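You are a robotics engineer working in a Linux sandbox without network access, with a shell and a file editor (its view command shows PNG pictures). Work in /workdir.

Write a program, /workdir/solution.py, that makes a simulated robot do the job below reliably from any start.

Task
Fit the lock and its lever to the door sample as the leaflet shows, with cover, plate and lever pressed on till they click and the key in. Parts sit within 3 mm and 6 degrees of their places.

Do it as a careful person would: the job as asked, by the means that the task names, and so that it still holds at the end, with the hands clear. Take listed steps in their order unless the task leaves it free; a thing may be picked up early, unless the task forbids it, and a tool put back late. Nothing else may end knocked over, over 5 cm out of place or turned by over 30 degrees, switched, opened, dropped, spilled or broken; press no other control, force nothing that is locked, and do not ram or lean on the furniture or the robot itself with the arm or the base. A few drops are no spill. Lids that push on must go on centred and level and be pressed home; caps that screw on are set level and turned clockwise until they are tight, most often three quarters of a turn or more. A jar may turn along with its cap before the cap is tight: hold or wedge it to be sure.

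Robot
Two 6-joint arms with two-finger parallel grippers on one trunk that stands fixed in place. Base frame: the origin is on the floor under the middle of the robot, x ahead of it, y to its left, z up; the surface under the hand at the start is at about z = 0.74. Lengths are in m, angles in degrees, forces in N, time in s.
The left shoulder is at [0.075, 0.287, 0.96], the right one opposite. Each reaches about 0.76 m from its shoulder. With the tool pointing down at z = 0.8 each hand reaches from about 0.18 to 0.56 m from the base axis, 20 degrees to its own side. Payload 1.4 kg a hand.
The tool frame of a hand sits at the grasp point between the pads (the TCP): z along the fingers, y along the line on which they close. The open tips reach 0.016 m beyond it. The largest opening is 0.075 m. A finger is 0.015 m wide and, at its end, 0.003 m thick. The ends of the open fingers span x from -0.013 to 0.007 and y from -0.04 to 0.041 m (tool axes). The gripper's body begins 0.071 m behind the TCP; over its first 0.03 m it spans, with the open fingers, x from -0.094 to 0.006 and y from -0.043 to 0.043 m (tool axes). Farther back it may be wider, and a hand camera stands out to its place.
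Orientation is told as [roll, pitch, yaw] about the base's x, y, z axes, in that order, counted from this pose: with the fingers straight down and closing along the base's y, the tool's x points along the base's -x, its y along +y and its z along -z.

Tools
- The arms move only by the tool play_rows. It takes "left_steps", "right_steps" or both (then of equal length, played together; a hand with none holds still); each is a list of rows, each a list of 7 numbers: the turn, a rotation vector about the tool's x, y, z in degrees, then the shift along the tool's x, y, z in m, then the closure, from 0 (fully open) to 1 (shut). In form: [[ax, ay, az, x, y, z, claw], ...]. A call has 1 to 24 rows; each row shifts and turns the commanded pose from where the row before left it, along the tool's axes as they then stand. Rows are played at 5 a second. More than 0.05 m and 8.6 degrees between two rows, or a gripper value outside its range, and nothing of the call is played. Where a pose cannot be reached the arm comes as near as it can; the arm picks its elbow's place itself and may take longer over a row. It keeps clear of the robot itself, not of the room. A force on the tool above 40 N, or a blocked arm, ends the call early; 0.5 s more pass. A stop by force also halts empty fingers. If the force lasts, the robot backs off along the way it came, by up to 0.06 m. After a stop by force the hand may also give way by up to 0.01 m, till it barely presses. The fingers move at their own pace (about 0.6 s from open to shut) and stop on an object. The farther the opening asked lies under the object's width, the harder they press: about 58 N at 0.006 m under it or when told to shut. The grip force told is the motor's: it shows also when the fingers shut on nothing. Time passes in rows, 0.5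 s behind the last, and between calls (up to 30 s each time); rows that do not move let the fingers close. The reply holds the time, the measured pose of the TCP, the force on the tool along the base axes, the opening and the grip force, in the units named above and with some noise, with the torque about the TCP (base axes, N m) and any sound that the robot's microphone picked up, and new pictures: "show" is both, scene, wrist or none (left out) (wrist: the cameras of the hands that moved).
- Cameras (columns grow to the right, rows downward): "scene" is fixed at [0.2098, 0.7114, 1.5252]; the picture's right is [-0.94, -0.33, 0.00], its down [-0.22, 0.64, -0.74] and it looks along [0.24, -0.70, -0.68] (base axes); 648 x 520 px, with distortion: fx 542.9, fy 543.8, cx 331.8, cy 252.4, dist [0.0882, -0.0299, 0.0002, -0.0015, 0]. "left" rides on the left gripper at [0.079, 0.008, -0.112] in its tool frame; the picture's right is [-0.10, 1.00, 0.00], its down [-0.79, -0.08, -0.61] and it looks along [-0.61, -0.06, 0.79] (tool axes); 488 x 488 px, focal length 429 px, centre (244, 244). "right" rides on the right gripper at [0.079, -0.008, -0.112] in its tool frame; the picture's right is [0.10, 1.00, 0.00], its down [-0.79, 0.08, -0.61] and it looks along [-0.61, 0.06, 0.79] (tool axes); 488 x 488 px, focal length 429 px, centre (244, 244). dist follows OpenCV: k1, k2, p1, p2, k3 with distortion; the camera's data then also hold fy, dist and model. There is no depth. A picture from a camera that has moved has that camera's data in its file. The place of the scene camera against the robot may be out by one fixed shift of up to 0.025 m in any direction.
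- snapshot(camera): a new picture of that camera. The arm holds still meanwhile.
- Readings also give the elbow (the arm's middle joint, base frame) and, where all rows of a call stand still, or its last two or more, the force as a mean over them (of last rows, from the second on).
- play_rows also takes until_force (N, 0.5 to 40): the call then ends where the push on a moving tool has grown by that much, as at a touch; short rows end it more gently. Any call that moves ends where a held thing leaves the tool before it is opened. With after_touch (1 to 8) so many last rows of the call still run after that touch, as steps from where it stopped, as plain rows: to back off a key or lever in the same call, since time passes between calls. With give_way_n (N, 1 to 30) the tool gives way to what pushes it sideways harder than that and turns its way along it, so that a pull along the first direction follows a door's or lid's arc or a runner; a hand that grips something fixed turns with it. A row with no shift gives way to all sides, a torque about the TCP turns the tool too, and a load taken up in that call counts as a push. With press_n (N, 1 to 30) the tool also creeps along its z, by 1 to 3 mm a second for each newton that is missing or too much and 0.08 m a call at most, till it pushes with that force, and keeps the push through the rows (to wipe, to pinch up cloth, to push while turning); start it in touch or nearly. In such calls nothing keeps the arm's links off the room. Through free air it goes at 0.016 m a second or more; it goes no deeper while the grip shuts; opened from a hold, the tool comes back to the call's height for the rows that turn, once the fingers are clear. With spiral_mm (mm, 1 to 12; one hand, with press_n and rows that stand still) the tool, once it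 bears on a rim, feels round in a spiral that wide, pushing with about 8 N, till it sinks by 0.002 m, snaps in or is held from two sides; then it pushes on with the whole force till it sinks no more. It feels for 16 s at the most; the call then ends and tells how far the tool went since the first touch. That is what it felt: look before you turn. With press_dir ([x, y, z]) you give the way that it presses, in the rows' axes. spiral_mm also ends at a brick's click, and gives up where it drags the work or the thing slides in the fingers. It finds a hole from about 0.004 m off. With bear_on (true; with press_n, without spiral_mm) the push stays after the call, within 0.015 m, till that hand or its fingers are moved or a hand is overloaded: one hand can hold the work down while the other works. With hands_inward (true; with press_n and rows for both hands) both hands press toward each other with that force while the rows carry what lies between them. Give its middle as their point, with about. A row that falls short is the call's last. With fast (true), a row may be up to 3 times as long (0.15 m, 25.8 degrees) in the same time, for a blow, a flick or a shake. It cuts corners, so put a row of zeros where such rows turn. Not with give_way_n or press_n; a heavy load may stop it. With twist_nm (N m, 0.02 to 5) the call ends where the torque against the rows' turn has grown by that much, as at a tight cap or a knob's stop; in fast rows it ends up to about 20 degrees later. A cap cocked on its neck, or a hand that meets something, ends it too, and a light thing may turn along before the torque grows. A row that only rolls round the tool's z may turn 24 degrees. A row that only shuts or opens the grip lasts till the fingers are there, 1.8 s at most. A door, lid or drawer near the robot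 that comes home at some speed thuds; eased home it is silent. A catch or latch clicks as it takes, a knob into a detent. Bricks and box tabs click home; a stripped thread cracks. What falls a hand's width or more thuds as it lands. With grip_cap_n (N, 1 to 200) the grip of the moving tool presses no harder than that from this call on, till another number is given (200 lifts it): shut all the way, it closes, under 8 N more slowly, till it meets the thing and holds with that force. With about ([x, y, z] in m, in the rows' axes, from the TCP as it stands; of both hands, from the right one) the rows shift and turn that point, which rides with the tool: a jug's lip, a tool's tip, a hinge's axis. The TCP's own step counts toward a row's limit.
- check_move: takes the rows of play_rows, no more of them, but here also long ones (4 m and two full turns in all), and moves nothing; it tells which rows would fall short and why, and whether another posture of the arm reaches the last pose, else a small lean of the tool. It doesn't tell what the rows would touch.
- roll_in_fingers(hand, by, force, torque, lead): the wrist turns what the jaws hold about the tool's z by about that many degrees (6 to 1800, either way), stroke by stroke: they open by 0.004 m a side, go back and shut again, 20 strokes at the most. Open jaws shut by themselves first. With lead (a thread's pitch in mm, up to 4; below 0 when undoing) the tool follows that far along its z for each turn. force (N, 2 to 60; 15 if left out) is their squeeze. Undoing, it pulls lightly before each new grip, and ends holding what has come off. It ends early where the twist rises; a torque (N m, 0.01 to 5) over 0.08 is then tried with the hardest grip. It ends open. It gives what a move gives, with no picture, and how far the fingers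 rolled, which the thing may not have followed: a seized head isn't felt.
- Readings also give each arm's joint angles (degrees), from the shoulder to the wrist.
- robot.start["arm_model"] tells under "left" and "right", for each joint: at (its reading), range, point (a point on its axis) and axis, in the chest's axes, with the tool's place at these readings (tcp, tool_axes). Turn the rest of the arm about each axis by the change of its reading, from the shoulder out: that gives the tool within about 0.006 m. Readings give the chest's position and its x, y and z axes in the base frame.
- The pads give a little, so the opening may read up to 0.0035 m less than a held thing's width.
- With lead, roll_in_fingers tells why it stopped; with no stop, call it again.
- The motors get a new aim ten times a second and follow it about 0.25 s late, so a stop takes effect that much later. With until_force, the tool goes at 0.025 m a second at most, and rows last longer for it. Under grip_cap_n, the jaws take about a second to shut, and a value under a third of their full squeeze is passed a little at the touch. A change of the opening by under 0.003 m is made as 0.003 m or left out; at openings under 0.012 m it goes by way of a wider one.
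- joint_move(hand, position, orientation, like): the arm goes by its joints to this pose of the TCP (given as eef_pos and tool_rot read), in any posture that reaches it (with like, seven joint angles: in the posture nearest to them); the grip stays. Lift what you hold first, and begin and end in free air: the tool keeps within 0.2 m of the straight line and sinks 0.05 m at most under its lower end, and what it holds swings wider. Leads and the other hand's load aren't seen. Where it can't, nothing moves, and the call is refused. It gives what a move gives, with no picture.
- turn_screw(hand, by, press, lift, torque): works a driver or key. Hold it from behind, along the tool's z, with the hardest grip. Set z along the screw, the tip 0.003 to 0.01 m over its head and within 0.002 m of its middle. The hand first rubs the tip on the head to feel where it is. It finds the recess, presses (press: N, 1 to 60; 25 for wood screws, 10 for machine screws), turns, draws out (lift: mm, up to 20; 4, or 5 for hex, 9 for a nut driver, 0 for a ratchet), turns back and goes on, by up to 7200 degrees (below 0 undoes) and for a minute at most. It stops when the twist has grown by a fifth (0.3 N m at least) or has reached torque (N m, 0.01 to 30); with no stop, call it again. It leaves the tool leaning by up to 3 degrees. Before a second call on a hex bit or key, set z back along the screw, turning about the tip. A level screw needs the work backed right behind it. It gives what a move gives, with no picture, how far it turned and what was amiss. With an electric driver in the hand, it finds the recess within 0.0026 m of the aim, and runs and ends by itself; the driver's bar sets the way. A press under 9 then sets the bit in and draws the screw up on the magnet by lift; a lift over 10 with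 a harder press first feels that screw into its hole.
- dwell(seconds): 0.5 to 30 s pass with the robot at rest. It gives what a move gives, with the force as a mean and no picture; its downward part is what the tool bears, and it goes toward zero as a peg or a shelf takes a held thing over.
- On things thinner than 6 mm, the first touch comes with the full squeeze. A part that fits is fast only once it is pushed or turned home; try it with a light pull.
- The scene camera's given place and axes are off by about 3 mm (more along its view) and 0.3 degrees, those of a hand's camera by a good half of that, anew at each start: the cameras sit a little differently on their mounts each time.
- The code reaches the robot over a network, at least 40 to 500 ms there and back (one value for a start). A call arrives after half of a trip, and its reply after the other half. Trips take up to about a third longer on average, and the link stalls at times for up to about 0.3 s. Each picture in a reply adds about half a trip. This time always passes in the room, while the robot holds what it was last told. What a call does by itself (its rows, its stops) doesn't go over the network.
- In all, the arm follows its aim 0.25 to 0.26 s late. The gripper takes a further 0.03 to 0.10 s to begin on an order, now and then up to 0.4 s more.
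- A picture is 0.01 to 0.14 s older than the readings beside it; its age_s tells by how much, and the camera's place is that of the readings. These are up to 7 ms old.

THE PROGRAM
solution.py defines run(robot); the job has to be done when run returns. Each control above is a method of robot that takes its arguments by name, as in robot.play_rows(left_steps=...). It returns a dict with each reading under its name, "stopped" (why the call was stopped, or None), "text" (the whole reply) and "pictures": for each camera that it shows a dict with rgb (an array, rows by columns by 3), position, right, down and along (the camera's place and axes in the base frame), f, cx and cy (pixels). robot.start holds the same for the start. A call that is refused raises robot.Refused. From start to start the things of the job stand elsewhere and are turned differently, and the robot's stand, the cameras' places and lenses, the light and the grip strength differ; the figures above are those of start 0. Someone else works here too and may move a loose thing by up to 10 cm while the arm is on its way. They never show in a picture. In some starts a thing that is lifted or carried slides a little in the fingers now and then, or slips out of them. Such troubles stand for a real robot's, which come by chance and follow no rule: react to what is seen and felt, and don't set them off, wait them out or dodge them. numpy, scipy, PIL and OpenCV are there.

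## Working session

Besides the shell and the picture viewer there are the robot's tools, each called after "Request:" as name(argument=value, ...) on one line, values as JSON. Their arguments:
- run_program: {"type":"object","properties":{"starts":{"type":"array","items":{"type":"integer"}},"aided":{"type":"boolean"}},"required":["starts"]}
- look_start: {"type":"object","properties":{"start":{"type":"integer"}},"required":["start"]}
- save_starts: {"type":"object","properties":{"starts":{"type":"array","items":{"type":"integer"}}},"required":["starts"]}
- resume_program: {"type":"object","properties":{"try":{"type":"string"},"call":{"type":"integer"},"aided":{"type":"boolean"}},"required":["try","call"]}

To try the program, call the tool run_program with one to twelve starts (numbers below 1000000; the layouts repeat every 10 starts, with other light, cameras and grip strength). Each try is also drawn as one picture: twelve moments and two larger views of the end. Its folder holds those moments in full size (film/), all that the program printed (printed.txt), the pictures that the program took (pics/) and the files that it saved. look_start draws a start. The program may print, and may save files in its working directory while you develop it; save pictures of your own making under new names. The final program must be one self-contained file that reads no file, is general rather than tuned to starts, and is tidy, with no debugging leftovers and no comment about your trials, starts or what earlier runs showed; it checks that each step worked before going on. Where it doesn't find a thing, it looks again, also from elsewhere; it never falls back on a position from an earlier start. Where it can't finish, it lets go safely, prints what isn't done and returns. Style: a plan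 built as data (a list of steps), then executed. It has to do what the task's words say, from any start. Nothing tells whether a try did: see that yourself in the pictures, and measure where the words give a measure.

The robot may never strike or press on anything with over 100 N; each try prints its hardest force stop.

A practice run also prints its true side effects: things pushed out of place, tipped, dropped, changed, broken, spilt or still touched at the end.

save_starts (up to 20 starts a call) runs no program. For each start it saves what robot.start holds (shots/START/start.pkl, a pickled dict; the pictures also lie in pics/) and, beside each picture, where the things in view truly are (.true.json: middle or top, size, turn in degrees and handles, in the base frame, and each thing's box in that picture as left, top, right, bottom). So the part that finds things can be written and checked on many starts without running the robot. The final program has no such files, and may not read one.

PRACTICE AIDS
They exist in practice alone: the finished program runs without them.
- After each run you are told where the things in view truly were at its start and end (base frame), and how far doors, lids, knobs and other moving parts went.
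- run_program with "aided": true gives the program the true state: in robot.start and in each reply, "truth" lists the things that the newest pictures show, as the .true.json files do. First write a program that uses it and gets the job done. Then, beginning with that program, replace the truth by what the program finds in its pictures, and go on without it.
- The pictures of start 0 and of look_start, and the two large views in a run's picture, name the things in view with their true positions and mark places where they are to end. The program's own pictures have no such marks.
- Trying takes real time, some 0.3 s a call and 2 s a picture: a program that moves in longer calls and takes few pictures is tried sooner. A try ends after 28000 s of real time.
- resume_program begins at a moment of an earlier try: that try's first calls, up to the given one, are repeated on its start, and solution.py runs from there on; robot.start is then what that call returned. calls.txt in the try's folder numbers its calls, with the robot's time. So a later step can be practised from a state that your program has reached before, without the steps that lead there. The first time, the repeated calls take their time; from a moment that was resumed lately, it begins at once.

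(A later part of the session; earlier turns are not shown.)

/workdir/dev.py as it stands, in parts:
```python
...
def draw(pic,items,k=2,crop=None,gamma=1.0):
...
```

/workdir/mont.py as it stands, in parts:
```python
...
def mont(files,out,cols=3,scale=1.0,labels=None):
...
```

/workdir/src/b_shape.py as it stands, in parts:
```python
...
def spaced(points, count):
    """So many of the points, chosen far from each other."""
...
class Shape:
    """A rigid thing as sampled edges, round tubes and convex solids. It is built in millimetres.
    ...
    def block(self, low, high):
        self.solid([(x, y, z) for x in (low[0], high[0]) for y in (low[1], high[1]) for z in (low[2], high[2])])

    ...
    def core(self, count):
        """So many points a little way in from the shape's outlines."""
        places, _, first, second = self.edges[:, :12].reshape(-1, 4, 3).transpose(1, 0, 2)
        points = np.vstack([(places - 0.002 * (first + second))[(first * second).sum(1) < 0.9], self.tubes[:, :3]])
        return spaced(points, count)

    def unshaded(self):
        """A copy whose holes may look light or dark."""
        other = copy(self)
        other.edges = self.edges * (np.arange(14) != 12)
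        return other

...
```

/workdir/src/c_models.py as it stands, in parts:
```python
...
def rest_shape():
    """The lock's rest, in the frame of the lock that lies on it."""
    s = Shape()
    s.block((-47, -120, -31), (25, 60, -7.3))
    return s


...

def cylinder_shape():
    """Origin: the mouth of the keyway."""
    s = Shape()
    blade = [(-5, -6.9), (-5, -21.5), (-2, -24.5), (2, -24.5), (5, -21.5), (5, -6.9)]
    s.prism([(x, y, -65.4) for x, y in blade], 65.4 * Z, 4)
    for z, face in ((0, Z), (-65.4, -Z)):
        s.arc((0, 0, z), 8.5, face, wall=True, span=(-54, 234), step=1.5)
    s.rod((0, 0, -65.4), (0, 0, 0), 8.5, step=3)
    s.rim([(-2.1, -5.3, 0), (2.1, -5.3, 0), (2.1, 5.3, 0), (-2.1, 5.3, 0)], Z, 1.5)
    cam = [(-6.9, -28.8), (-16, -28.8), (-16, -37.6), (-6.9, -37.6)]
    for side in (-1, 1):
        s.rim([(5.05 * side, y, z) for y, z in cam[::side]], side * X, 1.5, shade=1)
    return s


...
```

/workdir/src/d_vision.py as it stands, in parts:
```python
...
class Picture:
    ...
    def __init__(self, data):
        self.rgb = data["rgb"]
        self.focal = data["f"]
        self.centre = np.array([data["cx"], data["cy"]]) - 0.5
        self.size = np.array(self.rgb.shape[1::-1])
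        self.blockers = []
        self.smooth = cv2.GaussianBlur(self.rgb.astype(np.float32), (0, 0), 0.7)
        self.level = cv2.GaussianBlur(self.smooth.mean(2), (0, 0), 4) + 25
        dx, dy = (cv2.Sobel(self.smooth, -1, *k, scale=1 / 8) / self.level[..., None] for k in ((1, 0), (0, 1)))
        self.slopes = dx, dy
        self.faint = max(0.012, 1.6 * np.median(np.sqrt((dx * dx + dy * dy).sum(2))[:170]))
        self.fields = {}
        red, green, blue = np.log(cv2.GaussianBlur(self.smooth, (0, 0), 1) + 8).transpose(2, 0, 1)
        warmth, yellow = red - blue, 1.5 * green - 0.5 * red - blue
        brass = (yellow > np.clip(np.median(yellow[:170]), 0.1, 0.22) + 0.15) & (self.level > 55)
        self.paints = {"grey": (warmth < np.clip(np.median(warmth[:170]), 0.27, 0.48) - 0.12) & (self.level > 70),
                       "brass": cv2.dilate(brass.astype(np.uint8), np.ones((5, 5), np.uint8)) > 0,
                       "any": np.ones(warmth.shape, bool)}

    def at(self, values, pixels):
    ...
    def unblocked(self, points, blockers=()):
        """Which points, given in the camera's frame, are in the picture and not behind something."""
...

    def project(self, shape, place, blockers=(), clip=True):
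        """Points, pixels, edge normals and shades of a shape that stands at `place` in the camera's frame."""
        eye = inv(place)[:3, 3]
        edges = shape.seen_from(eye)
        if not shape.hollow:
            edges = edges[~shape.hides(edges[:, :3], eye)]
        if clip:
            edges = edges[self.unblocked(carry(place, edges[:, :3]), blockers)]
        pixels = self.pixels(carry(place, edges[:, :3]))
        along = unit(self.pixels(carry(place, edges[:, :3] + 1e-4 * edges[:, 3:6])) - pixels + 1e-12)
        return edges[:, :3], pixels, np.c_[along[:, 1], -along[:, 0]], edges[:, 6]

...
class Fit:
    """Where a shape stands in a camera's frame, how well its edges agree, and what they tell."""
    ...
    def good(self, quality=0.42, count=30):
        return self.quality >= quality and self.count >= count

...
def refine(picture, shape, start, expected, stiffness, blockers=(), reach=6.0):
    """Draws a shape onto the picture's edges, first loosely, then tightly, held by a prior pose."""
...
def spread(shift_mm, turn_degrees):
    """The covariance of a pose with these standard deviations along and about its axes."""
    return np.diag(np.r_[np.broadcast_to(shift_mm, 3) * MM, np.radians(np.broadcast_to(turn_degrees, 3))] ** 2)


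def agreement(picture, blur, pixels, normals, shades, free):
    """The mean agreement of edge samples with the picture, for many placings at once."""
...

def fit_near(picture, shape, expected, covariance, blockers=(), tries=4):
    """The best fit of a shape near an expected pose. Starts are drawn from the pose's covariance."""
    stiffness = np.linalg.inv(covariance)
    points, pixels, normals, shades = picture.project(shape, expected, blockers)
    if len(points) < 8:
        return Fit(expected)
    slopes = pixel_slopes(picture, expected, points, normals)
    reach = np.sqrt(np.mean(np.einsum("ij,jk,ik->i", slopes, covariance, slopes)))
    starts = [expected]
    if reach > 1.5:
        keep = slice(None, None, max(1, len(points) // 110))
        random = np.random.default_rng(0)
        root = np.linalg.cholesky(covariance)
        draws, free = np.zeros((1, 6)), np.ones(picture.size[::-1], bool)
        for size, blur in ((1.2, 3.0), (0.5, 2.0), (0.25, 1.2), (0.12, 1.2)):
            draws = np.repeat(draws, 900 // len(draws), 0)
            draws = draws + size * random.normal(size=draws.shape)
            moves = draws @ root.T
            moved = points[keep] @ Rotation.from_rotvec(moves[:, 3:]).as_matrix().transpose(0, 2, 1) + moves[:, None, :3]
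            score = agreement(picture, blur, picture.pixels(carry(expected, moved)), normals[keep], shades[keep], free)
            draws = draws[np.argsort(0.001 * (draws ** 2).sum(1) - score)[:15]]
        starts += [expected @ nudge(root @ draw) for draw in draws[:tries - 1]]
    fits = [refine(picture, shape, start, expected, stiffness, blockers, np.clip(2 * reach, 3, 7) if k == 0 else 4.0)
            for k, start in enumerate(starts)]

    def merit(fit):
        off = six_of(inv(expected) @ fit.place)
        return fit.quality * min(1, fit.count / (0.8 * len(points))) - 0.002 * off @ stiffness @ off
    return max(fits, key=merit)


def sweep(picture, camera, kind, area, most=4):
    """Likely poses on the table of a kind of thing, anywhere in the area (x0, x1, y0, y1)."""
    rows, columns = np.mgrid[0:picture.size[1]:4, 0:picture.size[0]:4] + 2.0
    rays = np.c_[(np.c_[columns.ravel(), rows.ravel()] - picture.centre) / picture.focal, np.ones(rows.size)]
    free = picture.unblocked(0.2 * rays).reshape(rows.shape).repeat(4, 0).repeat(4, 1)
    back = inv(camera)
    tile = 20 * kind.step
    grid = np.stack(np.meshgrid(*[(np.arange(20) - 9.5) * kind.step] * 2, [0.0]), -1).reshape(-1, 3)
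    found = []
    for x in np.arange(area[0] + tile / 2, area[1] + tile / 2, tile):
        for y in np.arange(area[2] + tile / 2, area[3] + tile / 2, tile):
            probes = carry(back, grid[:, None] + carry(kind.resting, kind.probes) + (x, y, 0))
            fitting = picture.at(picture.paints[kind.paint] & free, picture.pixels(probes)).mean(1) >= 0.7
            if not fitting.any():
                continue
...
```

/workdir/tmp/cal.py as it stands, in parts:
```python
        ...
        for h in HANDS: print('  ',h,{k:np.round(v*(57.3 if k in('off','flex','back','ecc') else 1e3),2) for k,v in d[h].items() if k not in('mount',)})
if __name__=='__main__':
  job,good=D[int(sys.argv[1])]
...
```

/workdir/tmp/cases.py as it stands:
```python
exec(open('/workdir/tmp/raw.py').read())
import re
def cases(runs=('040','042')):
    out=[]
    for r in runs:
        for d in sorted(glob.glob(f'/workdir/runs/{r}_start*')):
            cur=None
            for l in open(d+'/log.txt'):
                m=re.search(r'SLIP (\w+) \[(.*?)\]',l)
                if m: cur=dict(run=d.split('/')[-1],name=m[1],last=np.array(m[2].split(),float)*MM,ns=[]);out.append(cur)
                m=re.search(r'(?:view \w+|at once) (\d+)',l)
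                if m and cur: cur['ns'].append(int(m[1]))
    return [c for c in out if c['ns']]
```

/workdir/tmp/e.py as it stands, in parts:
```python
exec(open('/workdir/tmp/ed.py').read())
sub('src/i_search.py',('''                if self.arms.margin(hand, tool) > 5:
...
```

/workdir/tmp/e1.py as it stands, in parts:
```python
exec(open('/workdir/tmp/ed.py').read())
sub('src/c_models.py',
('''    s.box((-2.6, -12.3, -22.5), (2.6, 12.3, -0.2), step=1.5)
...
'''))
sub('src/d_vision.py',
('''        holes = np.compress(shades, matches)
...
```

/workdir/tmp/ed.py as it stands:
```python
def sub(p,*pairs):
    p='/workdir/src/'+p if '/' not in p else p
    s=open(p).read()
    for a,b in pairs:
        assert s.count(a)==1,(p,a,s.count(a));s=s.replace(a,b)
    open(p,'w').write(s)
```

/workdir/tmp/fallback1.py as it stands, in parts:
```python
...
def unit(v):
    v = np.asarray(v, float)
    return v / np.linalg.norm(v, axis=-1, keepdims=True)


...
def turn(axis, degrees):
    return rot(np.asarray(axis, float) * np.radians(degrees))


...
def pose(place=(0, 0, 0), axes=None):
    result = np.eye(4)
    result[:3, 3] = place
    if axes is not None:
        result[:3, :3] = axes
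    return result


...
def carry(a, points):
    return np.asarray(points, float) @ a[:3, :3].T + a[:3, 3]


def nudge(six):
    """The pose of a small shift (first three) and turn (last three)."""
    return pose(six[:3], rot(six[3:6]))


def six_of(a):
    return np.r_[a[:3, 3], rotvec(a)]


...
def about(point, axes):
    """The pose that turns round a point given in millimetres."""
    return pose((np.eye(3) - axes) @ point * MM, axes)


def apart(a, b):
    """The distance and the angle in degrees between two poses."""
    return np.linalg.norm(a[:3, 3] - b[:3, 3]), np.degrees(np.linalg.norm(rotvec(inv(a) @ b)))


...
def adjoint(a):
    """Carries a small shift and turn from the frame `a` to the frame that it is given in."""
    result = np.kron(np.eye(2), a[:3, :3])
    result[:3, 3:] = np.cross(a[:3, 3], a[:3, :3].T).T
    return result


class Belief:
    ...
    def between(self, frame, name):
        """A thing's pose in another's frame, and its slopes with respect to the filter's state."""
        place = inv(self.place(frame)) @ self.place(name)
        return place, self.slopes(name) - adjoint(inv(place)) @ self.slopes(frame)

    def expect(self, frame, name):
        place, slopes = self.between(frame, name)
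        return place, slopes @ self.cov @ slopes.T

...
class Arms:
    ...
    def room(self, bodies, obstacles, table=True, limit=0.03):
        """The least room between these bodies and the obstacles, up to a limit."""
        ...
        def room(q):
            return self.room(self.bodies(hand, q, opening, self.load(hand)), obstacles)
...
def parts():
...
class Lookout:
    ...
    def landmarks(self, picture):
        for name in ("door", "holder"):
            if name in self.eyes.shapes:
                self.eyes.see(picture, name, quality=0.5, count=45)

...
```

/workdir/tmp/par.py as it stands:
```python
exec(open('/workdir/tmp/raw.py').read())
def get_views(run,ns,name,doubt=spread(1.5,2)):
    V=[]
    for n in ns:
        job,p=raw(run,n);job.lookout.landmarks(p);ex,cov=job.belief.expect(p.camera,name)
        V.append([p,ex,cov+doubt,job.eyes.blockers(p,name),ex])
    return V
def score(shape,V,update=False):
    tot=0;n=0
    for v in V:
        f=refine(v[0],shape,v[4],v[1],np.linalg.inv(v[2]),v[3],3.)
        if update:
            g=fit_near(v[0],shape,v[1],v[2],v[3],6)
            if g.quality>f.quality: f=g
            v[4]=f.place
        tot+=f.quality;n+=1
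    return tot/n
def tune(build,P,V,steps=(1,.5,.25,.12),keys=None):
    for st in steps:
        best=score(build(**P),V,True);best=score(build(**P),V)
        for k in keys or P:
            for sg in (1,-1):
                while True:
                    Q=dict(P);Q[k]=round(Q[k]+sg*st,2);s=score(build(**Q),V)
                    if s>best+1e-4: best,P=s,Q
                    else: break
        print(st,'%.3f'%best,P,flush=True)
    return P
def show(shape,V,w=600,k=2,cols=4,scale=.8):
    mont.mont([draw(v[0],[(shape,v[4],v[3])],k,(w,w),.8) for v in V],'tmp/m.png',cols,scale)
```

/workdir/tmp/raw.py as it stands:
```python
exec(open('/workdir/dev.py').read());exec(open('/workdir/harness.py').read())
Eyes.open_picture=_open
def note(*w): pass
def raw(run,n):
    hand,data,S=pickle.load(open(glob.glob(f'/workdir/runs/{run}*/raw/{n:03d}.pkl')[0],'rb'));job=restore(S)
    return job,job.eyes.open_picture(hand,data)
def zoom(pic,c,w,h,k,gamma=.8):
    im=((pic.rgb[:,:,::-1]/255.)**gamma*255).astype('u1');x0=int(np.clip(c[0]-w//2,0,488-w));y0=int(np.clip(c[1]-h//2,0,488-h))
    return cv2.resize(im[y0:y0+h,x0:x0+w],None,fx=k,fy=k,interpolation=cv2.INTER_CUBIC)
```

```bash
cd /workdir && python - <<'E'
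exec(open('tmp/ed.py').read())
s=open('src/c_models.py').read().replace('-65.4','-66.6').replace('65.4 * Z','66.6 * Z')
open('src/c_models.py','w').write(s)
sub('src/c_models.py',('''    s.rod((0, 0, -66.6), (0, 0, 0), 8.5, step=3)
''','''    s.rod((0, 0, -66.6), (0, 0, 0), 8.5, step=3)
    s.block((-3, -21, -68), (3, 5, -66.6))
'''))
sub('src/d_vision.py',
('''        brass = (yellow > np.clip(np.median(yellow[:170]), 0.1, 0.22) + 0.15) & (self.level > 55)
        self.paints = {"grey": (warmth < np.clip(np.median(warmth[:170]), 0.27, 0.48) - 0.12) & (self.level > 70),
                       "brass": cv2.dilate(brass.astype(np.uint8), np.ones((5, 5), np.uint8)) > 0,
                       "any": np.ones(warmth.shape, bool)}
''','''        cool = np.clip(np.median(warmth[:170]), 0.27, 0.48) - warmth
        yellow -= np.clip(np.median(yellow[:170]), 0.1, 0.22)
        self.tints = np.clip(np.dstack([cool / 0.33, (yellow - 0.1) / 0.15, (red - green - 0.6) / 0.3]), 0, 1)
        brass = ((yellow > 0.15) & (self.level > 55)).astype(np.uint8)
        self.paints = {"grey": (cool > 0.12) & (self.level > 70), "any": np.ones(cool.shape, bool),
                       "brass": cv2.dilate(brass, np.ones((5, 5), np.uint8)) > 0}
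'''),
('''    def project(self, shape,''','''    def open_pixels(self, blockers=()):
        """Which pixels look past the fingers and these shapes."""
        rows, columns = np.mgrid[0:self.size[1]:4, 0:self.size[0]:4] + 2.0
        rays = np.c_[(np.c_[columns.ravel(), rows.ravel()] - self.centre) / self.focal, np.ones(rows.size)]
        return self.unblocked(2 * rays, blockers).reshape(rows.shape).repeat(4, 0).repeat(4, 1)

    def project(self, shape,'''),
('''    rows, columns = np.mgrid[0:picture.size[1]:4, 0:picture.size[0]:4] + 2.0
    rays = np.c_[(np.c_[columns.ravel(), rows.ravel()] - picture.centre) / picture.focal, np.ones(rows.size)]
    free = picture.unblocked(0.2 * rays).reshape(rows.shape).repeat(4, 0).repeat(4, 1)
    back = inv(camera)
''','''    free, back = picture.open_pixels(), inv(camera)
'''),
('''def fit_near(''','''def likely_moves(sights, covariance):
    """The small moves of a shape, drawn from a covariance, that bring its edges best onto those of the pictures.

    Each sight holds a picture, the shape's place in that camera's frame and what `project` gives for it.
    """
    random, root, draws = np.random.default_rng(0), np.linalg.cholesky(covariance), np.zeros((1, 6))
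    for size, blur in ((1.2, 3.0), (0.5, 2.0), (0.25, 1.2), (0.12, 1.2)):
        draws = np.repeat(draws, 900 // len(draws), 0)
        draws = draws + size * random.normal(size=draws.shape)
        moves, score = draws @ root.T, -0.001 * (draws ** 2).sum(1)
        turns = Rotation.from_rotvec(moves[:, 3:]).as_matrix().transpose(0, 2, 1)
        for picture, place, (points, _, normals, shades) in sights:
            keep = slice(None, None, max(1, len(points) * len(sights) // 110))
            pixels = picture.pixels(carry(place, points[keep] @ turns + moves[:, None, :3]))
            score += agreement(picture, blur, pixels, normals[keep], shades[keep], picture.paints["any"]) / len(sights)
        draws = draws[np.argsort(-score)[:15]]
    return [nudge(root @ draw) for draw in draws]


def fit_near('''),
('''    points, pixels, normals, shades = picture.project(shape, expected, blockers)
    if len(points) < 8:
        return Fit(expected)
''','''    points, _, normals, _ = edges = picture.project(shape, expected, blockers)
    if len(points) < 8:
        return Fit(expected)
'''))
s=open('src/d_vision.py').read()
a=s.index('        keep = slice(None, None, max(1, len(points) // 110))');b=s.index('    fits = [refine(')
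s=s[:a]+'        starts += [expected @ move for move in likely_moves([(picture, expected, edges)], covariance)[:tries - 1]]\n'+s[b:]
open('src/d_vision.py','w').write(s)
E
cat > src/h_search_fallen.py <<'E'


# ---------------------------------------------------------------- parts that have fallen

class Relief:
    """The height of the known things over the table, on a grid."""

    CELL = 0.003

    def __init__(self, things):
        self.corner = np.array([BENCH[0], BENCH[2]])
        xs, ys = np.arange(*BENCH[:2], self.CELL), np.arange(*BENCH[2:], self.CELL)
        self.points = np.stack(np.meshgrid(xs, ys, [0.0], indexing="ij"), -1)[:, :, 0]
        for shape, place in things:
            cloud = carry(place, shape.cloud)
            (i0, j0), (i1, j1) = self.cells(cloud.min(0)), np.add(self.cells(cloud.max(0)), 1)
            patch = self.points[i0:i1, j0:j1]
            for planes in shape.solids:
                slopes = planes[:, :3] @ place[2, :3] + 1e-9
                heights = -(carry(inv(place), patch * (1, 1, 0)) @ planes[:, :3].T + planes[:, 3]) / slopes
                top, bottom = heights[..., slopes > 0].min(-1), heights[..., slopes < 0].max(-1)
                patch[..., 2] = np.maximum(patch[..., 2], np.where(top > bottom, top, 0))
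        self.heights = cv2.erode(self.points[..., 2], np.ones((2, 2)))

    def cells(self, points):
        cells = np.clip(np.round((points[..., :2] - self.corner) / self.CELL), 0, np.subtract(self.points.shape[:2], 1))
        return tuple(np.moveaxis(cells.astype(int), -1, 0))

    def drop(self, points):
        """How far a thing, given by points on it, can sink till it rests; also for many at once."""
        return (points[..., 2] - self.heights[self.cells(points)]).min(-1)


class Sighting:
    """A pose on the table with its covariance, and the fits in the single pictures that bear it out."""

    def __init__(self, place, cov=None, fits=(), afloat=0.0):
        self.place, self.cov, self.fits, self.afloat = place, cov, fits, afloat
        self.merit = sum(fit.count * (fit.quality - 0.4) for fit in fits) - 3000 * max(abs(afloat) - 0.002, 0)

    def clear_views(self, quality):
        return sum(fit.good(quality, 45) for fit in self.fits)


class Hunt:
    """Works out from several pictures how a part lies, whichever way that is.

    Poses are drawn at random, let down on what lies below and judged by the colours that they cover.
    The best ones, and their twins that look nearly the same, are then fitted to the pictures' edges.
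    """

    def __init__(self, eyes, part):
        self.eyes, self.belief, self.part, self.views = eyes, eyes.belief, part, []
        self.shape = part.shape.unshaded()
        self.probes, self.hull = self.shape.core(28), spaced(self.shape.cloud, 70)
        self.tints = part.tint(self.probes / MM) + np.zeros(len(self.probes), int)
        self.relief = Relief([(shape, self.belief.between("table", name)[0]) for name, shape in eyes.shapes.items()])
        self.random = np.random.default_rng(0)

    def add(self, picture):
        table = self.belief.between(picture.camera, "table")[0]
        blockers = self.eyes.blockers(picture, self.part.name)
        free = picture.open_pixels([(shape, place, 0.001) for shape, place, _ in blockers if shape.radius < 0.09])
        free, width = free[..., None].astype(np.float32), min(self.shape.radius * 1000, 60)
        around = cv2.blur(picture.tints * free, (2 * int(width),) * 2) / (cv2.blur(free, (2 * int(width),) * 2)[..., None] + 0.01)
        stains = cv2.GaussianBlur((picture.tints - 0.6 * around - 0.25) * free, (0, 0), 2.5)
        self.views.append((picture, table, blockers, stains))

    def colouring(self, points, tints):
        """How well the pictures show these tints at these points."""
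        total = 0
        for picture, table, _, stains in self.views:
            pixels = picture.pixels(carry(table, points))
            whole = np.clip(pixels + 0.5, 0, picture.size - 1).astype(np.int32)
            total = total + stains[whole[..., 1], whole[..., 0], tints]
        return total

    def let_down(self, places, turns):
        """Lets many poses down onto the relief and gives their scores."""
        places[:, 2] -= self.relief.drop(self.hull @ turns.transpose(0, 2, 1) + places[:, None])
        return self.colouring(self.probes @ turns.transpose(0, 2, 1) + places[:, None], self.tints).mean(1)

    def guesses(self, centre, scatter, count=30000, chains=240):
        """A few unlike poses round a point whose colours agree with the pictures."""
        random, spots = self.random, self.relief.points[::2, ::2].reshape(-1, 3)
        seen = np.max([self.colouring(spots + height * Z, self.tints[0]) for height in (0.004, 0.015, 0.03)], 0)
        odds = np.maximum(seen, 0.01) ** 2 * np.exp(-0.5 * (((spots - centre)[:, :2] / scatter) ** 2).sum(1))
        lying = Rotation.concatenate([Rotation.align_vectors([-Z], [down])[0] for down in self.part.downs])
        tilts = random.normal(size=(count, 3)) * random.choice([0, 0, 0.15, 0.35, 0.9], (count, 1))
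        turns = Rotation.from_rotvec(tilts) * Rotation.from_rotvec(random.uniform(0, 2 * np.pi, (count, 1)) * Z)
        turns = turns * lying[random.integers(len(lying), size=count)]
        anchors = random.choice(self.probes[self.tints == self.tints[0]], count)
        middles = random.choice(spots, count, p=odds / odds.sum()) + turns.apply(self.shape.middle - anchors)
        for size in (0, 1, 0.7, 0.5, 0.3, 0.2):
            if size:
                pick = np.repeat(best, 30)
                jolts = random.normal(size=(len(pick), 6)) * size * (np.arange(len(pick)) % 30 > 0)[:, None]
                turns = Rotation.from_rotvec(jolts[:, 3:] * (0.5, 0.5, 1) * 0.008 / self.shape.radius) * turns[pick]
                middles = middles[pick] + 0.005 * jolts[:, :3]
            places = middles - turns.apply(self.shape.middle)
            scores = self.let_down(places, turns.as_matrix())
            best = np.arange(chains) * 30 + scores.reshape(chains, 30).argmax(1) if size else np.argsort(-scores)[:chains]
        found = []
        for k in sorted(best, key=lambda k: -scores[k]):
            place = pose(places[k], turns[k].as_matrix())
            if len(found) < 8 and all(self.unlike(place, other) > 0.005 for other in found):
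                found.append(place)
        return found

    def unlike(self, first, second):
        """How far two poses of the part are from filling the same room."""
        gaps = np.linalg.norm(carry(first, self.probes)[:, None] - carry(second, self.shape.cloud), axis=2)
        return gaps.min(1).max()

    def examine(self, place, shift_mm):
        """Fits a pose to the edges of all pictures at once, moving its outline by about so many millimetres."""
        slopes = adjoint(pose(self.shape.middle))
        arms = np.linalg.norm((self.shape.high - self.shape.low) * (1 - np.eye(3)), axis=1) / 2
        cov = slopes @ spread(shift_mm, np.degrees(shift_mm * MM / arms)) @ slopes.T
        views = [view for view in self.views if len(view[0].project(self.shape, view[1] @ place, view[2])[0]) > 25]
        if not views:
            return Sighting(place)
        sights = [(picture, table @ place, picture.project(self.shape, table @ place, blockers)) for picture, table, blockers, _ in views]
        place = place @ likely_moves(sights, cov)[0]
        stiffness, near = np.linalg.inv(cov), np.linalg.inv(cov * (1.5 / shift_mm) ** 2)
        for _ in range(2):
            fits = [refine(picture, self.shape, table @ place, table @ place, near, blockers, 5) for picture, table, blockers, _ in views]
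            information, pull = stiffness, 0
            for fit, (_, table, _, _) in zip(fits, views):
                temper = np.linalg.inv(np.eye(6) + fit.information @ spread(1, 0.3)) * fit.quality ** 2
                information = information + temper @ fit.information
                pull = pull + temper @ (fit.pull + fit.information @ six_of(inv(table @ place) @ fit.place))
            place = place @ nudge(np.linalg.solve(information, pull))
        return Sighting(place, np.linalg.inv(information), fits, self.relief.drop(carry(place, self.shape.cloud)))

    def best(self, guesses):
        """The best sighting that comes of some guesses."""
        firsts = sorted((self.examine(place, 4) for place in guesses), key=lambda sighting: -sighting.merit)
        twins = [self.examine(first.place @ twin, 2) for first in firsts[:2] for twin in (np.eye(4), *self.part.twins)]
        self.ranking = sorted(firsts + twins, key=lambda sighting: -sighting.merit)
        return max(firsts + twins, key=lambda sighting: sighting.merit)
E
cat > tmp/hunt.py <<'E'
exec(open('/workdir/tmp/cases.py').read())
def flips(c,axes=(X,Y,Z)): return [about(np.array(c,float),turn(a,180)) for a in axes]
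def spins(c,step,top=360): return [f@about(np.array(c,float),turn(Z,a)) for f in (np.eye(4),*flips(c,[Y])) for a in range(0,top,step)][1:]
EXTRA=dict(lock=([(.03,0,-1),(.03,0,1)],flips((-13.65,-30,0))),cylinder=([(1,-.165,0),(-1,-.165,0),-Z,Z],flips((0,-8,-33.3))),
 spindle=([X,-Z],[about(np.zeros(3),turn(Z,a)) for a in (30,60)]),rose=([Z,(0,.37,-1),-Z],spins((0,0,-3.9),20,180)),cover=([Z,-Z],flips((0,0,-4.45),[Y])),plate=([Z,-Z],spins((0,0,-4.45),30)),
 lever=([Y,-Y,-Z],[]),key=([X,-Z],[]))
def setup(c):
    H=None
    for n in c['ns']:
        job,p=raw(c['run'],n);job.lookout.landmarks(p);part=job.parts[c['name']]
        job.eyes.shapes.pop(c['name'],None)
        if H is None:
            part.shape=globals()[part.name+'_shape']();part.downs,part.twins=EXTRA[part.name];part.tint={'cylinder':lambda p:1,'key':lambda p:2*(p[:,2]>-24)}.get(part.name,lambda p:0)
            H=Hunt(job.eyes,part)
        H.eyes,H.belief=job.eyes,job.belief;H.add(p)
    return H
if __name__=='__main__':
  C=cases();ims=[]
  for i in map(int,sys.argv[1:]):
    c=C[i];H=setup(c);t=time.time();G=H.guesses(c['last'],.1);t1=time.time();S=H.best(G)
    other=[s for s in H.ranking if apart(s.place,S.place)[1]>25 and s.merit<S.merit-.5][:1]
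    print(i,c['name'],'%.0f+%.0fs'%(t1-t,time.time()-t1),(carry(S.place,H.shape.middle)*1000).round(),'up',S.place[2,:3].round(2),'afl %.1f'%(S.afloat*1e3),'m %.0f'%S.merit,[round(s.merit) for s in other],S.fits,flush=True)
    V=sorted(H.views,key=lambda v:-len(v[0].project(H.shape,v[1]@S.place,v[2])[0]))[:2]
    k=1 if c['name']=='lock' else 2
    for v in V:
        im=draw(v[0],[(H.shape,v[1]@S.place,v[2])],k,(320,320),.7).copy();cv2.putText(im,str(i),(280,20),0,.7,(0,255,255),2);ims.append(im)
  mont.mont(ims,'tmp/m%s.png'%sys.argv[1],6,1)
E
export OMP_NUM_THREADS=1; python tmp/hunt.py 0 1 2 3 4 5 6 7 8 9 10 11 > tmp/a.txt 2>&1 & python tmp/hunt.py 12 13 14 15 16 17 18 19 20 21 22 23 24 25 26 > tmp/b.txt 2>&1; wait; cat tmp/a.txt tmp/b.txt
```

```text
0 cover 1+2s [412. 182.   4.] up [ 0. -0.  1.] afl 0.3 m 175 [174] [0.77/91, 0.83/136, 0.71/136, 0.75/118]
1 key 1+2s [ 502. -395.   17.] up [-0.85 -0.01 -0.52] afl 0.6 m 220 [219] [0.72/159, 0.70/174, 0.83/176, 0.67/159]
2 cylinder 1+3s [ 243. -194.    6.] up [ 0.99  0.15 -0.01] afl -2.0 m 72 [65] [0.56/66, 0.58/34, 0.46/163, 0.65/184]
3 lever 1+2s [ 592. -388.   26.] up [-0.3  -0.94  0.14] afl -0.1 m 231 [-50] [0.73/182, 0.82/96, 0.70/223, 0.76/181]
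4 cylinder 1+3s [ 259. -209.    8.] up [ 0.99  0.16 -0.01] afl -0.0 m 181 [177] [0.80/97, 0.69/47, 0.73/188, 0.75/188]
5 rose 1+6s [ 454. -285.    9.] up [-0.    0.01 -1.  ] afl 0.7 m 148 [121] [0.84/35, 0.73/110, 0.76/142, 0.74/134]
6 cylinder 1+3s [ 700. -546.    8.] up [-0.99  0.16  0.  ] afl 1.0 m 251 [233] [0.76/197, 0.71/165, 0.78/180, 0.76/168]
7 lock 1+3s [467. 132.  33.] up [-0.05  0.    1.  ] afl 0.6 m 369 [116] [0.66/306, 0.71/257, 0.63/424, 0.76/308]
8 spindle 1+2s [ 684. -126.   33.] up [ 0.42 -0.77 -0.48] afl 6.6 m 53 [46] [0.58/64, 0.73/127, 0.52/43, 0.55/50]
9 cover 1+2s [460. 196.   5.] up [-0.    0.01  1.  ] afl 0.6 m 170 [169] [0.83/67, 0.86/129, 0.72/110, 0.75/136]
10 lock 1+4s [548. 208.  22.] up [-0.1  -0.13 -0.99] afl -9.8 m 360 [85] [0.85/221, 0.74/315, 0.72/295, 0.70/279]
11 plate 1+12s [382. 222.   3.] up [-0.  0.  1.] afl -1.1 m 278 [152] [0.88/137, 0.85/168, 0.85/167, 0.77/168]
12 lock 1+4s [538. 200.  33.] up [-0.05 -0.    1.  ] afl 0.6 m 502 [161] [0.82/291, 0.73/444, 0.71/438, 0.63/423]
13 key 1+2s [ 576. -431.   33.] up [-1.  0. -0.] afl 0.1 m 167 [] [0.67/147, 0.74/167, 0.63/141, 0.65/147]
14 cylinder 1+3s [ 387. -387.   35.] up [-0. -0. -1.] afl 0.6 m 192 [187] [0.65/180, 0.70/185, 0.69/172, 0.67/150]
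15 lock 1+3s [727. 234.  21.] up [ 0.36 -0.01 -0.93] afl -1.3 m 265 [108] [0.72/327, 0.59/334, 0.63/266, 0.54/266]
16 spindle 1+2s [ 422. -278.    3.] up [ 0.01  1.   -0.  ] afl -0.6 m 161 [160] [0.54/128, 0.77/134, 0.79/105, 0.79/137]
17 cylinder 1+3s [ 586. -256.    7.] up [ 0.98  0.19 -0.01] afl -0.3 m 143 [138] [0.62/172, 0.70/133, 0.68/159, 0.63/88]
18 plate 1+10s [400. -28.   4.] up [0. 0. 1.] afl 0.2 m 203 [100] [0.71/160, 0.75/166, 0.72/157, 0.67/167]
19 rose 1+7s [ 518. -201.   76.] up [-0.   -0.41  0.91] afl -0.3 m 144 [120] [0.74/117, 0.83/86, 0.72/70, 0.71/143]
20 cover 1+2s [427. -54.   5.] up [-0.    0.01  1.  ] afl 0.3 m 186 [185] [0.81/136, 0.71/134, 0.71/137, 0.74/137]
21 lock 1+4s [577. 252.  81.] up [0.65 0.36 0.67] afl -6.1 m -114 [-117] [0.23/145, 0.34/110, 0.16/173, 0.22/158]
22 lock 1+5s [549. 237.  16.] up [-0.08 -0.07 -0.99] afl -0.6 m 316 [104] [0.61/194, 0.71/230, 0.68/172, 0.68/265, 0.73/254]
23 cylinder 1+4s [ 637. -355.   33.] up [-0. -0.  1.] afl -1.5 m 226 [207] [0.74/124, 0.44/236, 0.71/219, 0.66/257, 0.77/111]
24 lever 1+2s [ 716. -361.    9.] up [0.   1.   0.01] afl -1.1 m 169 [] [0.12/179, 0.73/182, 0.69/178, 0.68/180, 0.71/186]
25 plate 1+14s [321.  62.   4.] up [ 0.01 -0.    1.  ] afl -0.5 m 297 [142] [0.69/161, 0.79/145, 0.81/164, 0.77/167, 0.79/168]
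26 lock 1+5s [427. 206.  31.] up [-0.01  0.    1.  ] afl -0.3 m 531 [121] [0.68/157, 0.79/221, 0.76/332, 0.79/333, 0.72/477]
```

```bash
cd /workdir && python -c "
import cv2,numpy as np
a=cv2.imread('tmp/m0.png');b=cv2.imread('tmp/m12.png');cv2.imwrite('tmp/m.png',cv2.resize(np.vstack([a,b]),None,fx=.7,fy=.7,interpolation=cv2.INTER_AREA))"
```

```text
(no output)
```

View /workdir/tmp/m.png

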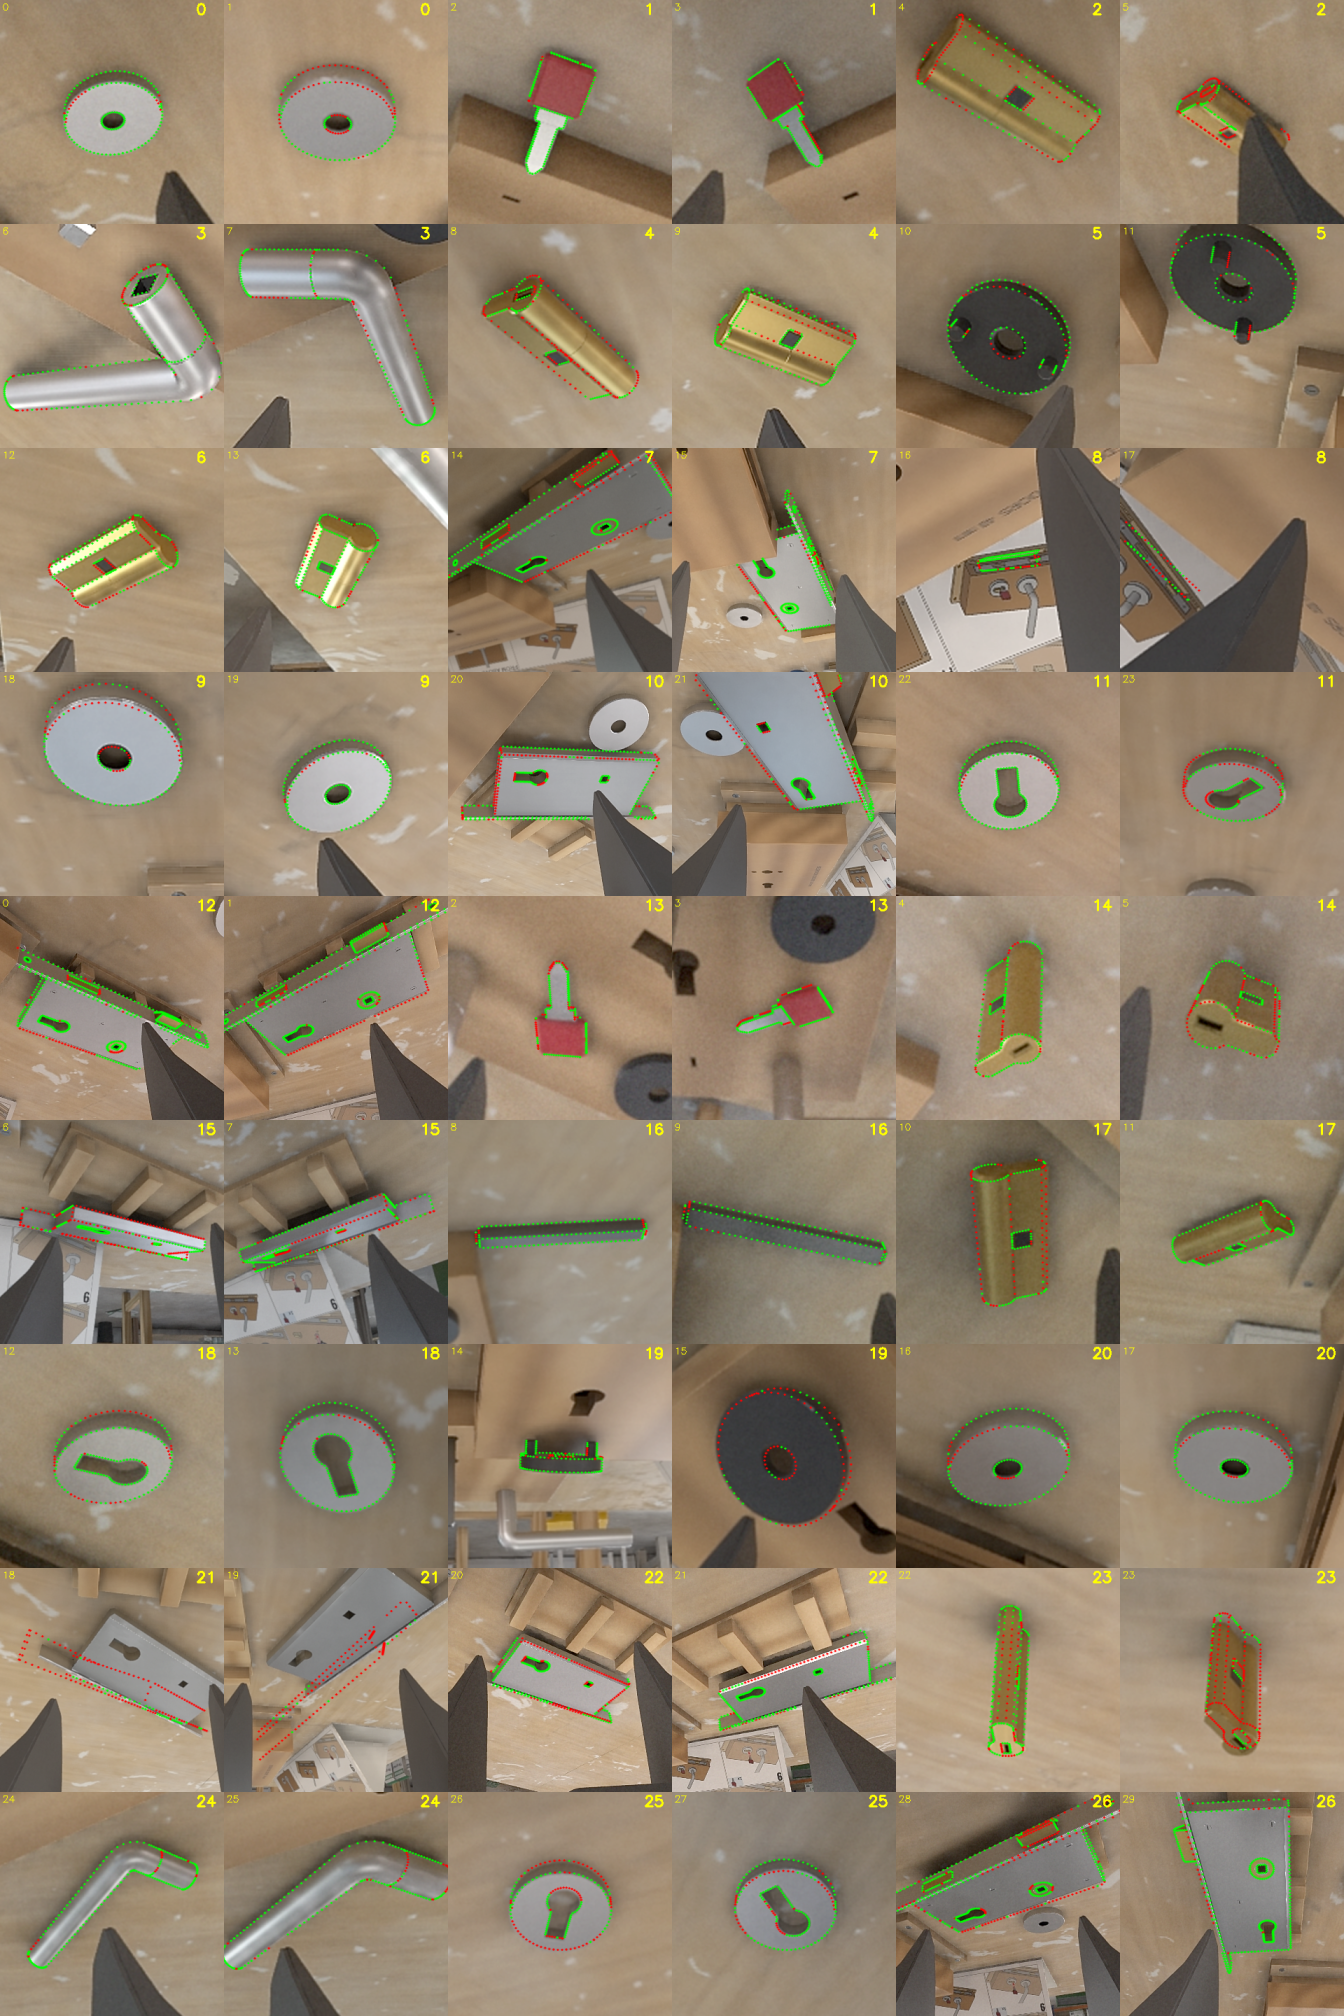

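```bash
cd /workdir
cat > tmp/q.py <<'E'
exec(open('/workdir/tmp/hunt.py').read().split('if __name')[0])
C=cases();H=setup(C[21]);G=H.guesses(C[21]['last'],.1)
for g in G: print((carry(g,H.shape.middle)*1000).round(),g[2,:3].round(2),H.colouring(carry(g,H.probes),H.tints).mean().round(2))
ims=[]
for v in H.views:
    ims.append(draw(v[0],[(rest_shape(),v[1]@H.belief.local['rest'])] if 0 else [(H.shape,v[1]@G[0])],1))
for v in H.views: ims.append(np.repeat(np.clip(v[3][...,:1]*200+100,0,255).astype('u1'),3,2))
mont.mont(ims,'tmp/m.png',4,.8);print(H.belief.local['rest'][:3,3])
E
python tmp/q.py
```

```text
[587. 266.  42.] [-0.23 -0.11  0.97] 0.57
[565. 259.  82.] [ 0.67 -0.35 -0.65] 0.53
[575. 262.  60.] [-0.55 -0.07 -0.83] 0.53
[588. 265.  41.] [-0.21  0.02  0.98] 0.53
[555. 290.  86.] [-0.25  0.54  0.8 ] 0.51
[586. 270.  45.] [-0.32 -0.    0.95] 0.5
[590. 264.  40.] [-0.17  0.04  0.98] 0.5
[551. 311.  51.] [-0.12  0.18  0.98] 0.49
[0.62 0.25 0.03]
```

View /workdir/tmp/m.png

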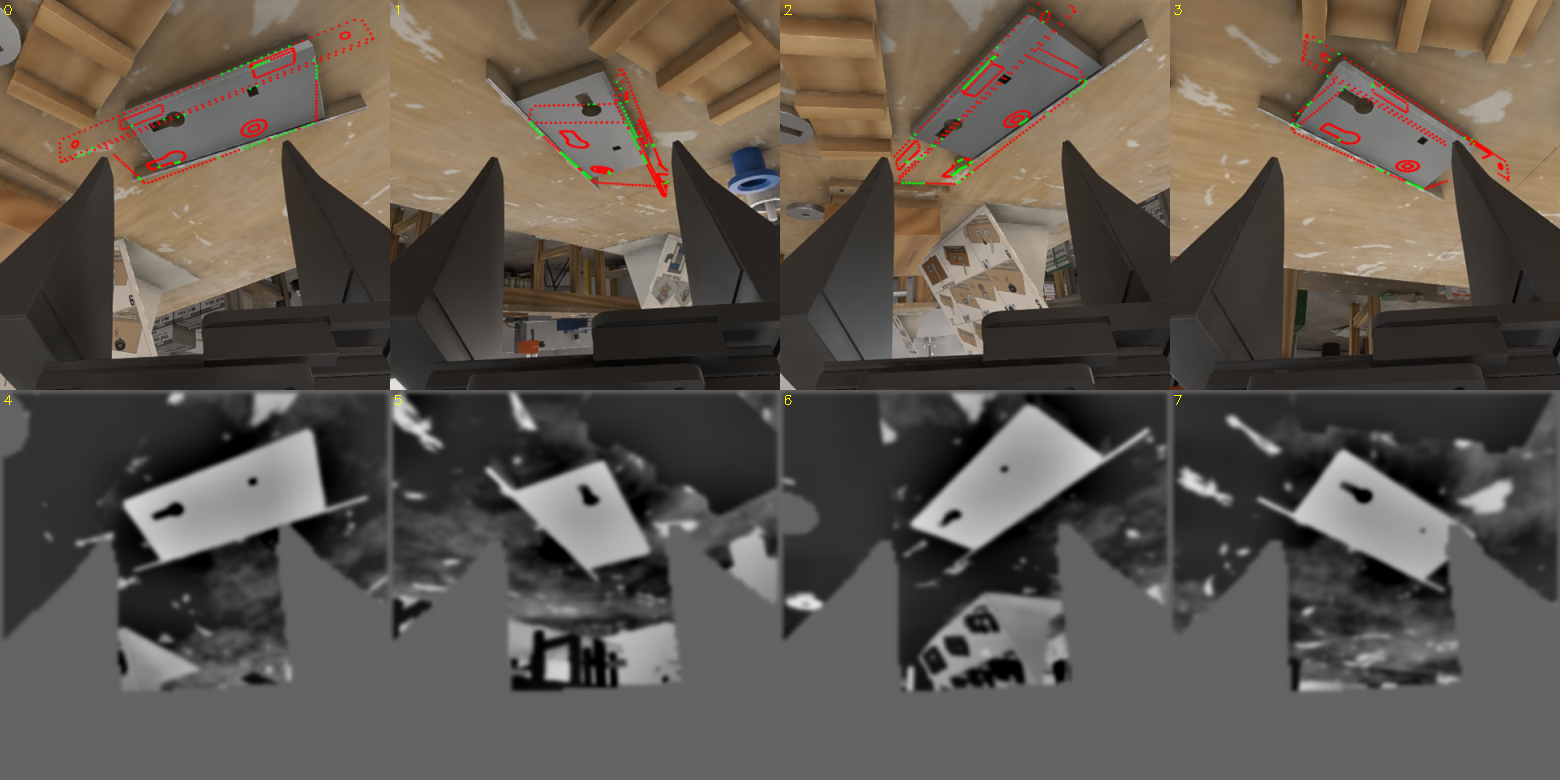

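```bash
cd /workdir && cat > tmp/q.py <<'E'
exec(open('/workdir/tmp/hunt.py').read().split('if __name')[0])
C=cases();ims=[]
def ends(p,place,blockers):
    out=[]
    for sign,z in ((1,0),(-1,-68)):
        slot=np.array([(x,y,z) for x in np.arange(-3,3.1,.5) for y in (-3,0,3)])*MM
        around=np.array([(x,y,z) for x,y in ((-5.5,0),(5.5,0),(0,-12),(0,-16),(0,-20))])*MM
        facing=sign*unit(inv(place)[:3,3]-slot[0])[2]
        if facing>.15 and p.unblocked(carry(place,slot),blockers).all():
            g=p.smooth[...,:2].mean(2);a=p.at(g,p.pixels(carry(place,slot))).reshape(-1,3).mean(1);b=np.median(p.at(g,p.pixels(carry(place,around))))
            out.append((sign,round(facing,2),round(1-a.min()/b,2)))
            im=zoom(p,p.pixels(carry(place,slot[19])),50,50,4).copy();cv2.putText(im,'%d %.2f %.2f'%out[-1],(3,190),0,.55,(255,255,0),2);ims.append(im)
    return out
for i in (2,4,6,14,17,23):
    H=setup(C[i]);S=H.best(H.guesses(C[i]['last'],.1))
    print(i,[ends(v[0],refine(v[0],H.shape,v[1]@S.place,v[1]@S.place,np.linalg.inv(spread(1.5,2)),v[2],5).place,v[2]) for v in H.views])
mont.mont(ims,'tmp/m.png',8,1)
E
python tmp/q.py | sed 's/np.float64//g'
```

```text
2 [[], [], [(1, (0.53), np.float32(-0.0))], [(-1, (0.27), np.float32(0.26))]]
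4 [[(-1, (0.34), np.float32(-0.05))], [], [(-1, (0.39), np.float32(-0.03))], [(1, (0.46), np.float32(0.68))]]
6 [[(-1, (0.59), np.float32(-0.04))], [], [(-1, (0.8), np.float32(0.03))], [(-1, (0.91), np.float32(0.03))]]
14 [[(-1, (0.95), np.float32(0.93))], [(-1, (0.72), np.float32(0.62))], [(-1, (0.42), np.float32(0.44))], [(-1, (0.69), np.float32(0.62))]]
17 [[(-1, (0.42), np.float32(-0.03))], [], [(-1, (0.49), np.float32(-0.06))], []]
23 [[(1, (0.4), np.float32(0.64))], [(1, (0.72), np.float32(0.23))], [(1, (0.47), np.float32(0.39))], [(1, (0.46), np.float32(0.76))], []]
```

View /workdir/tmp/m.png

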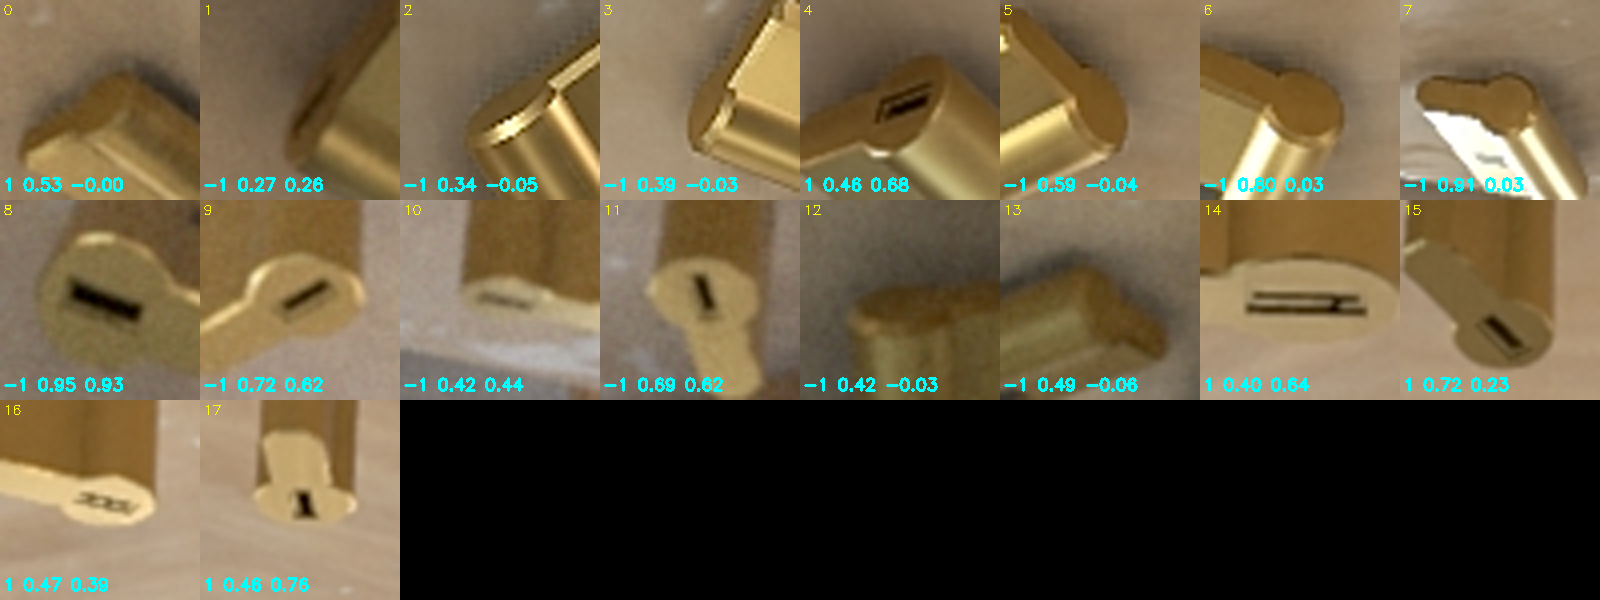

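```bash
cd /workdir
cat > tmp/p4.py <<'E'
exec(open('/workdir/tmp/par.py').read())
def rest(hx,hy,zb,r0,r1,w,ya,yb,zt=-7.2):
    s=Shape();s.box((-11-hx,-30-hy,-31),(-11+hx,-30+hy,zb),step=5)
    for y in (-30-ya,yb,-30+ya): s.box((r0,y-w,zb),(r1,y+w,zt),step=4,without=('-z',))
    return s
P=dict(hx=36,hy=90,zb=-25,r0=-45,r1=23,w=6,ya=78,yb=-30,zt=-7.2)
V=[]
for run,ns in (('042_start72',(19,20,21,22)),('040_start65',(29,31))):
  for n in ns:
    job,p=raw(run,n);job.lookout.landmarks(p);ex,cov=job.belief.expect(p.camera,'rest');job.eyes.shapes.pop('rest',None)
    V.append([p,ex,cov+spread((8,8,.5),(.3,.3,4)),job.eyes.blockers(p,'rest'),ex])
score(rest(**P),V,True)
if len(sys.argv)>1: P=tune(rest,P,V,(2,1,.5))
show(rest(**P),V,700,2,3,.9)
E
python tmp/p4.py
```

```text
(no output)
```

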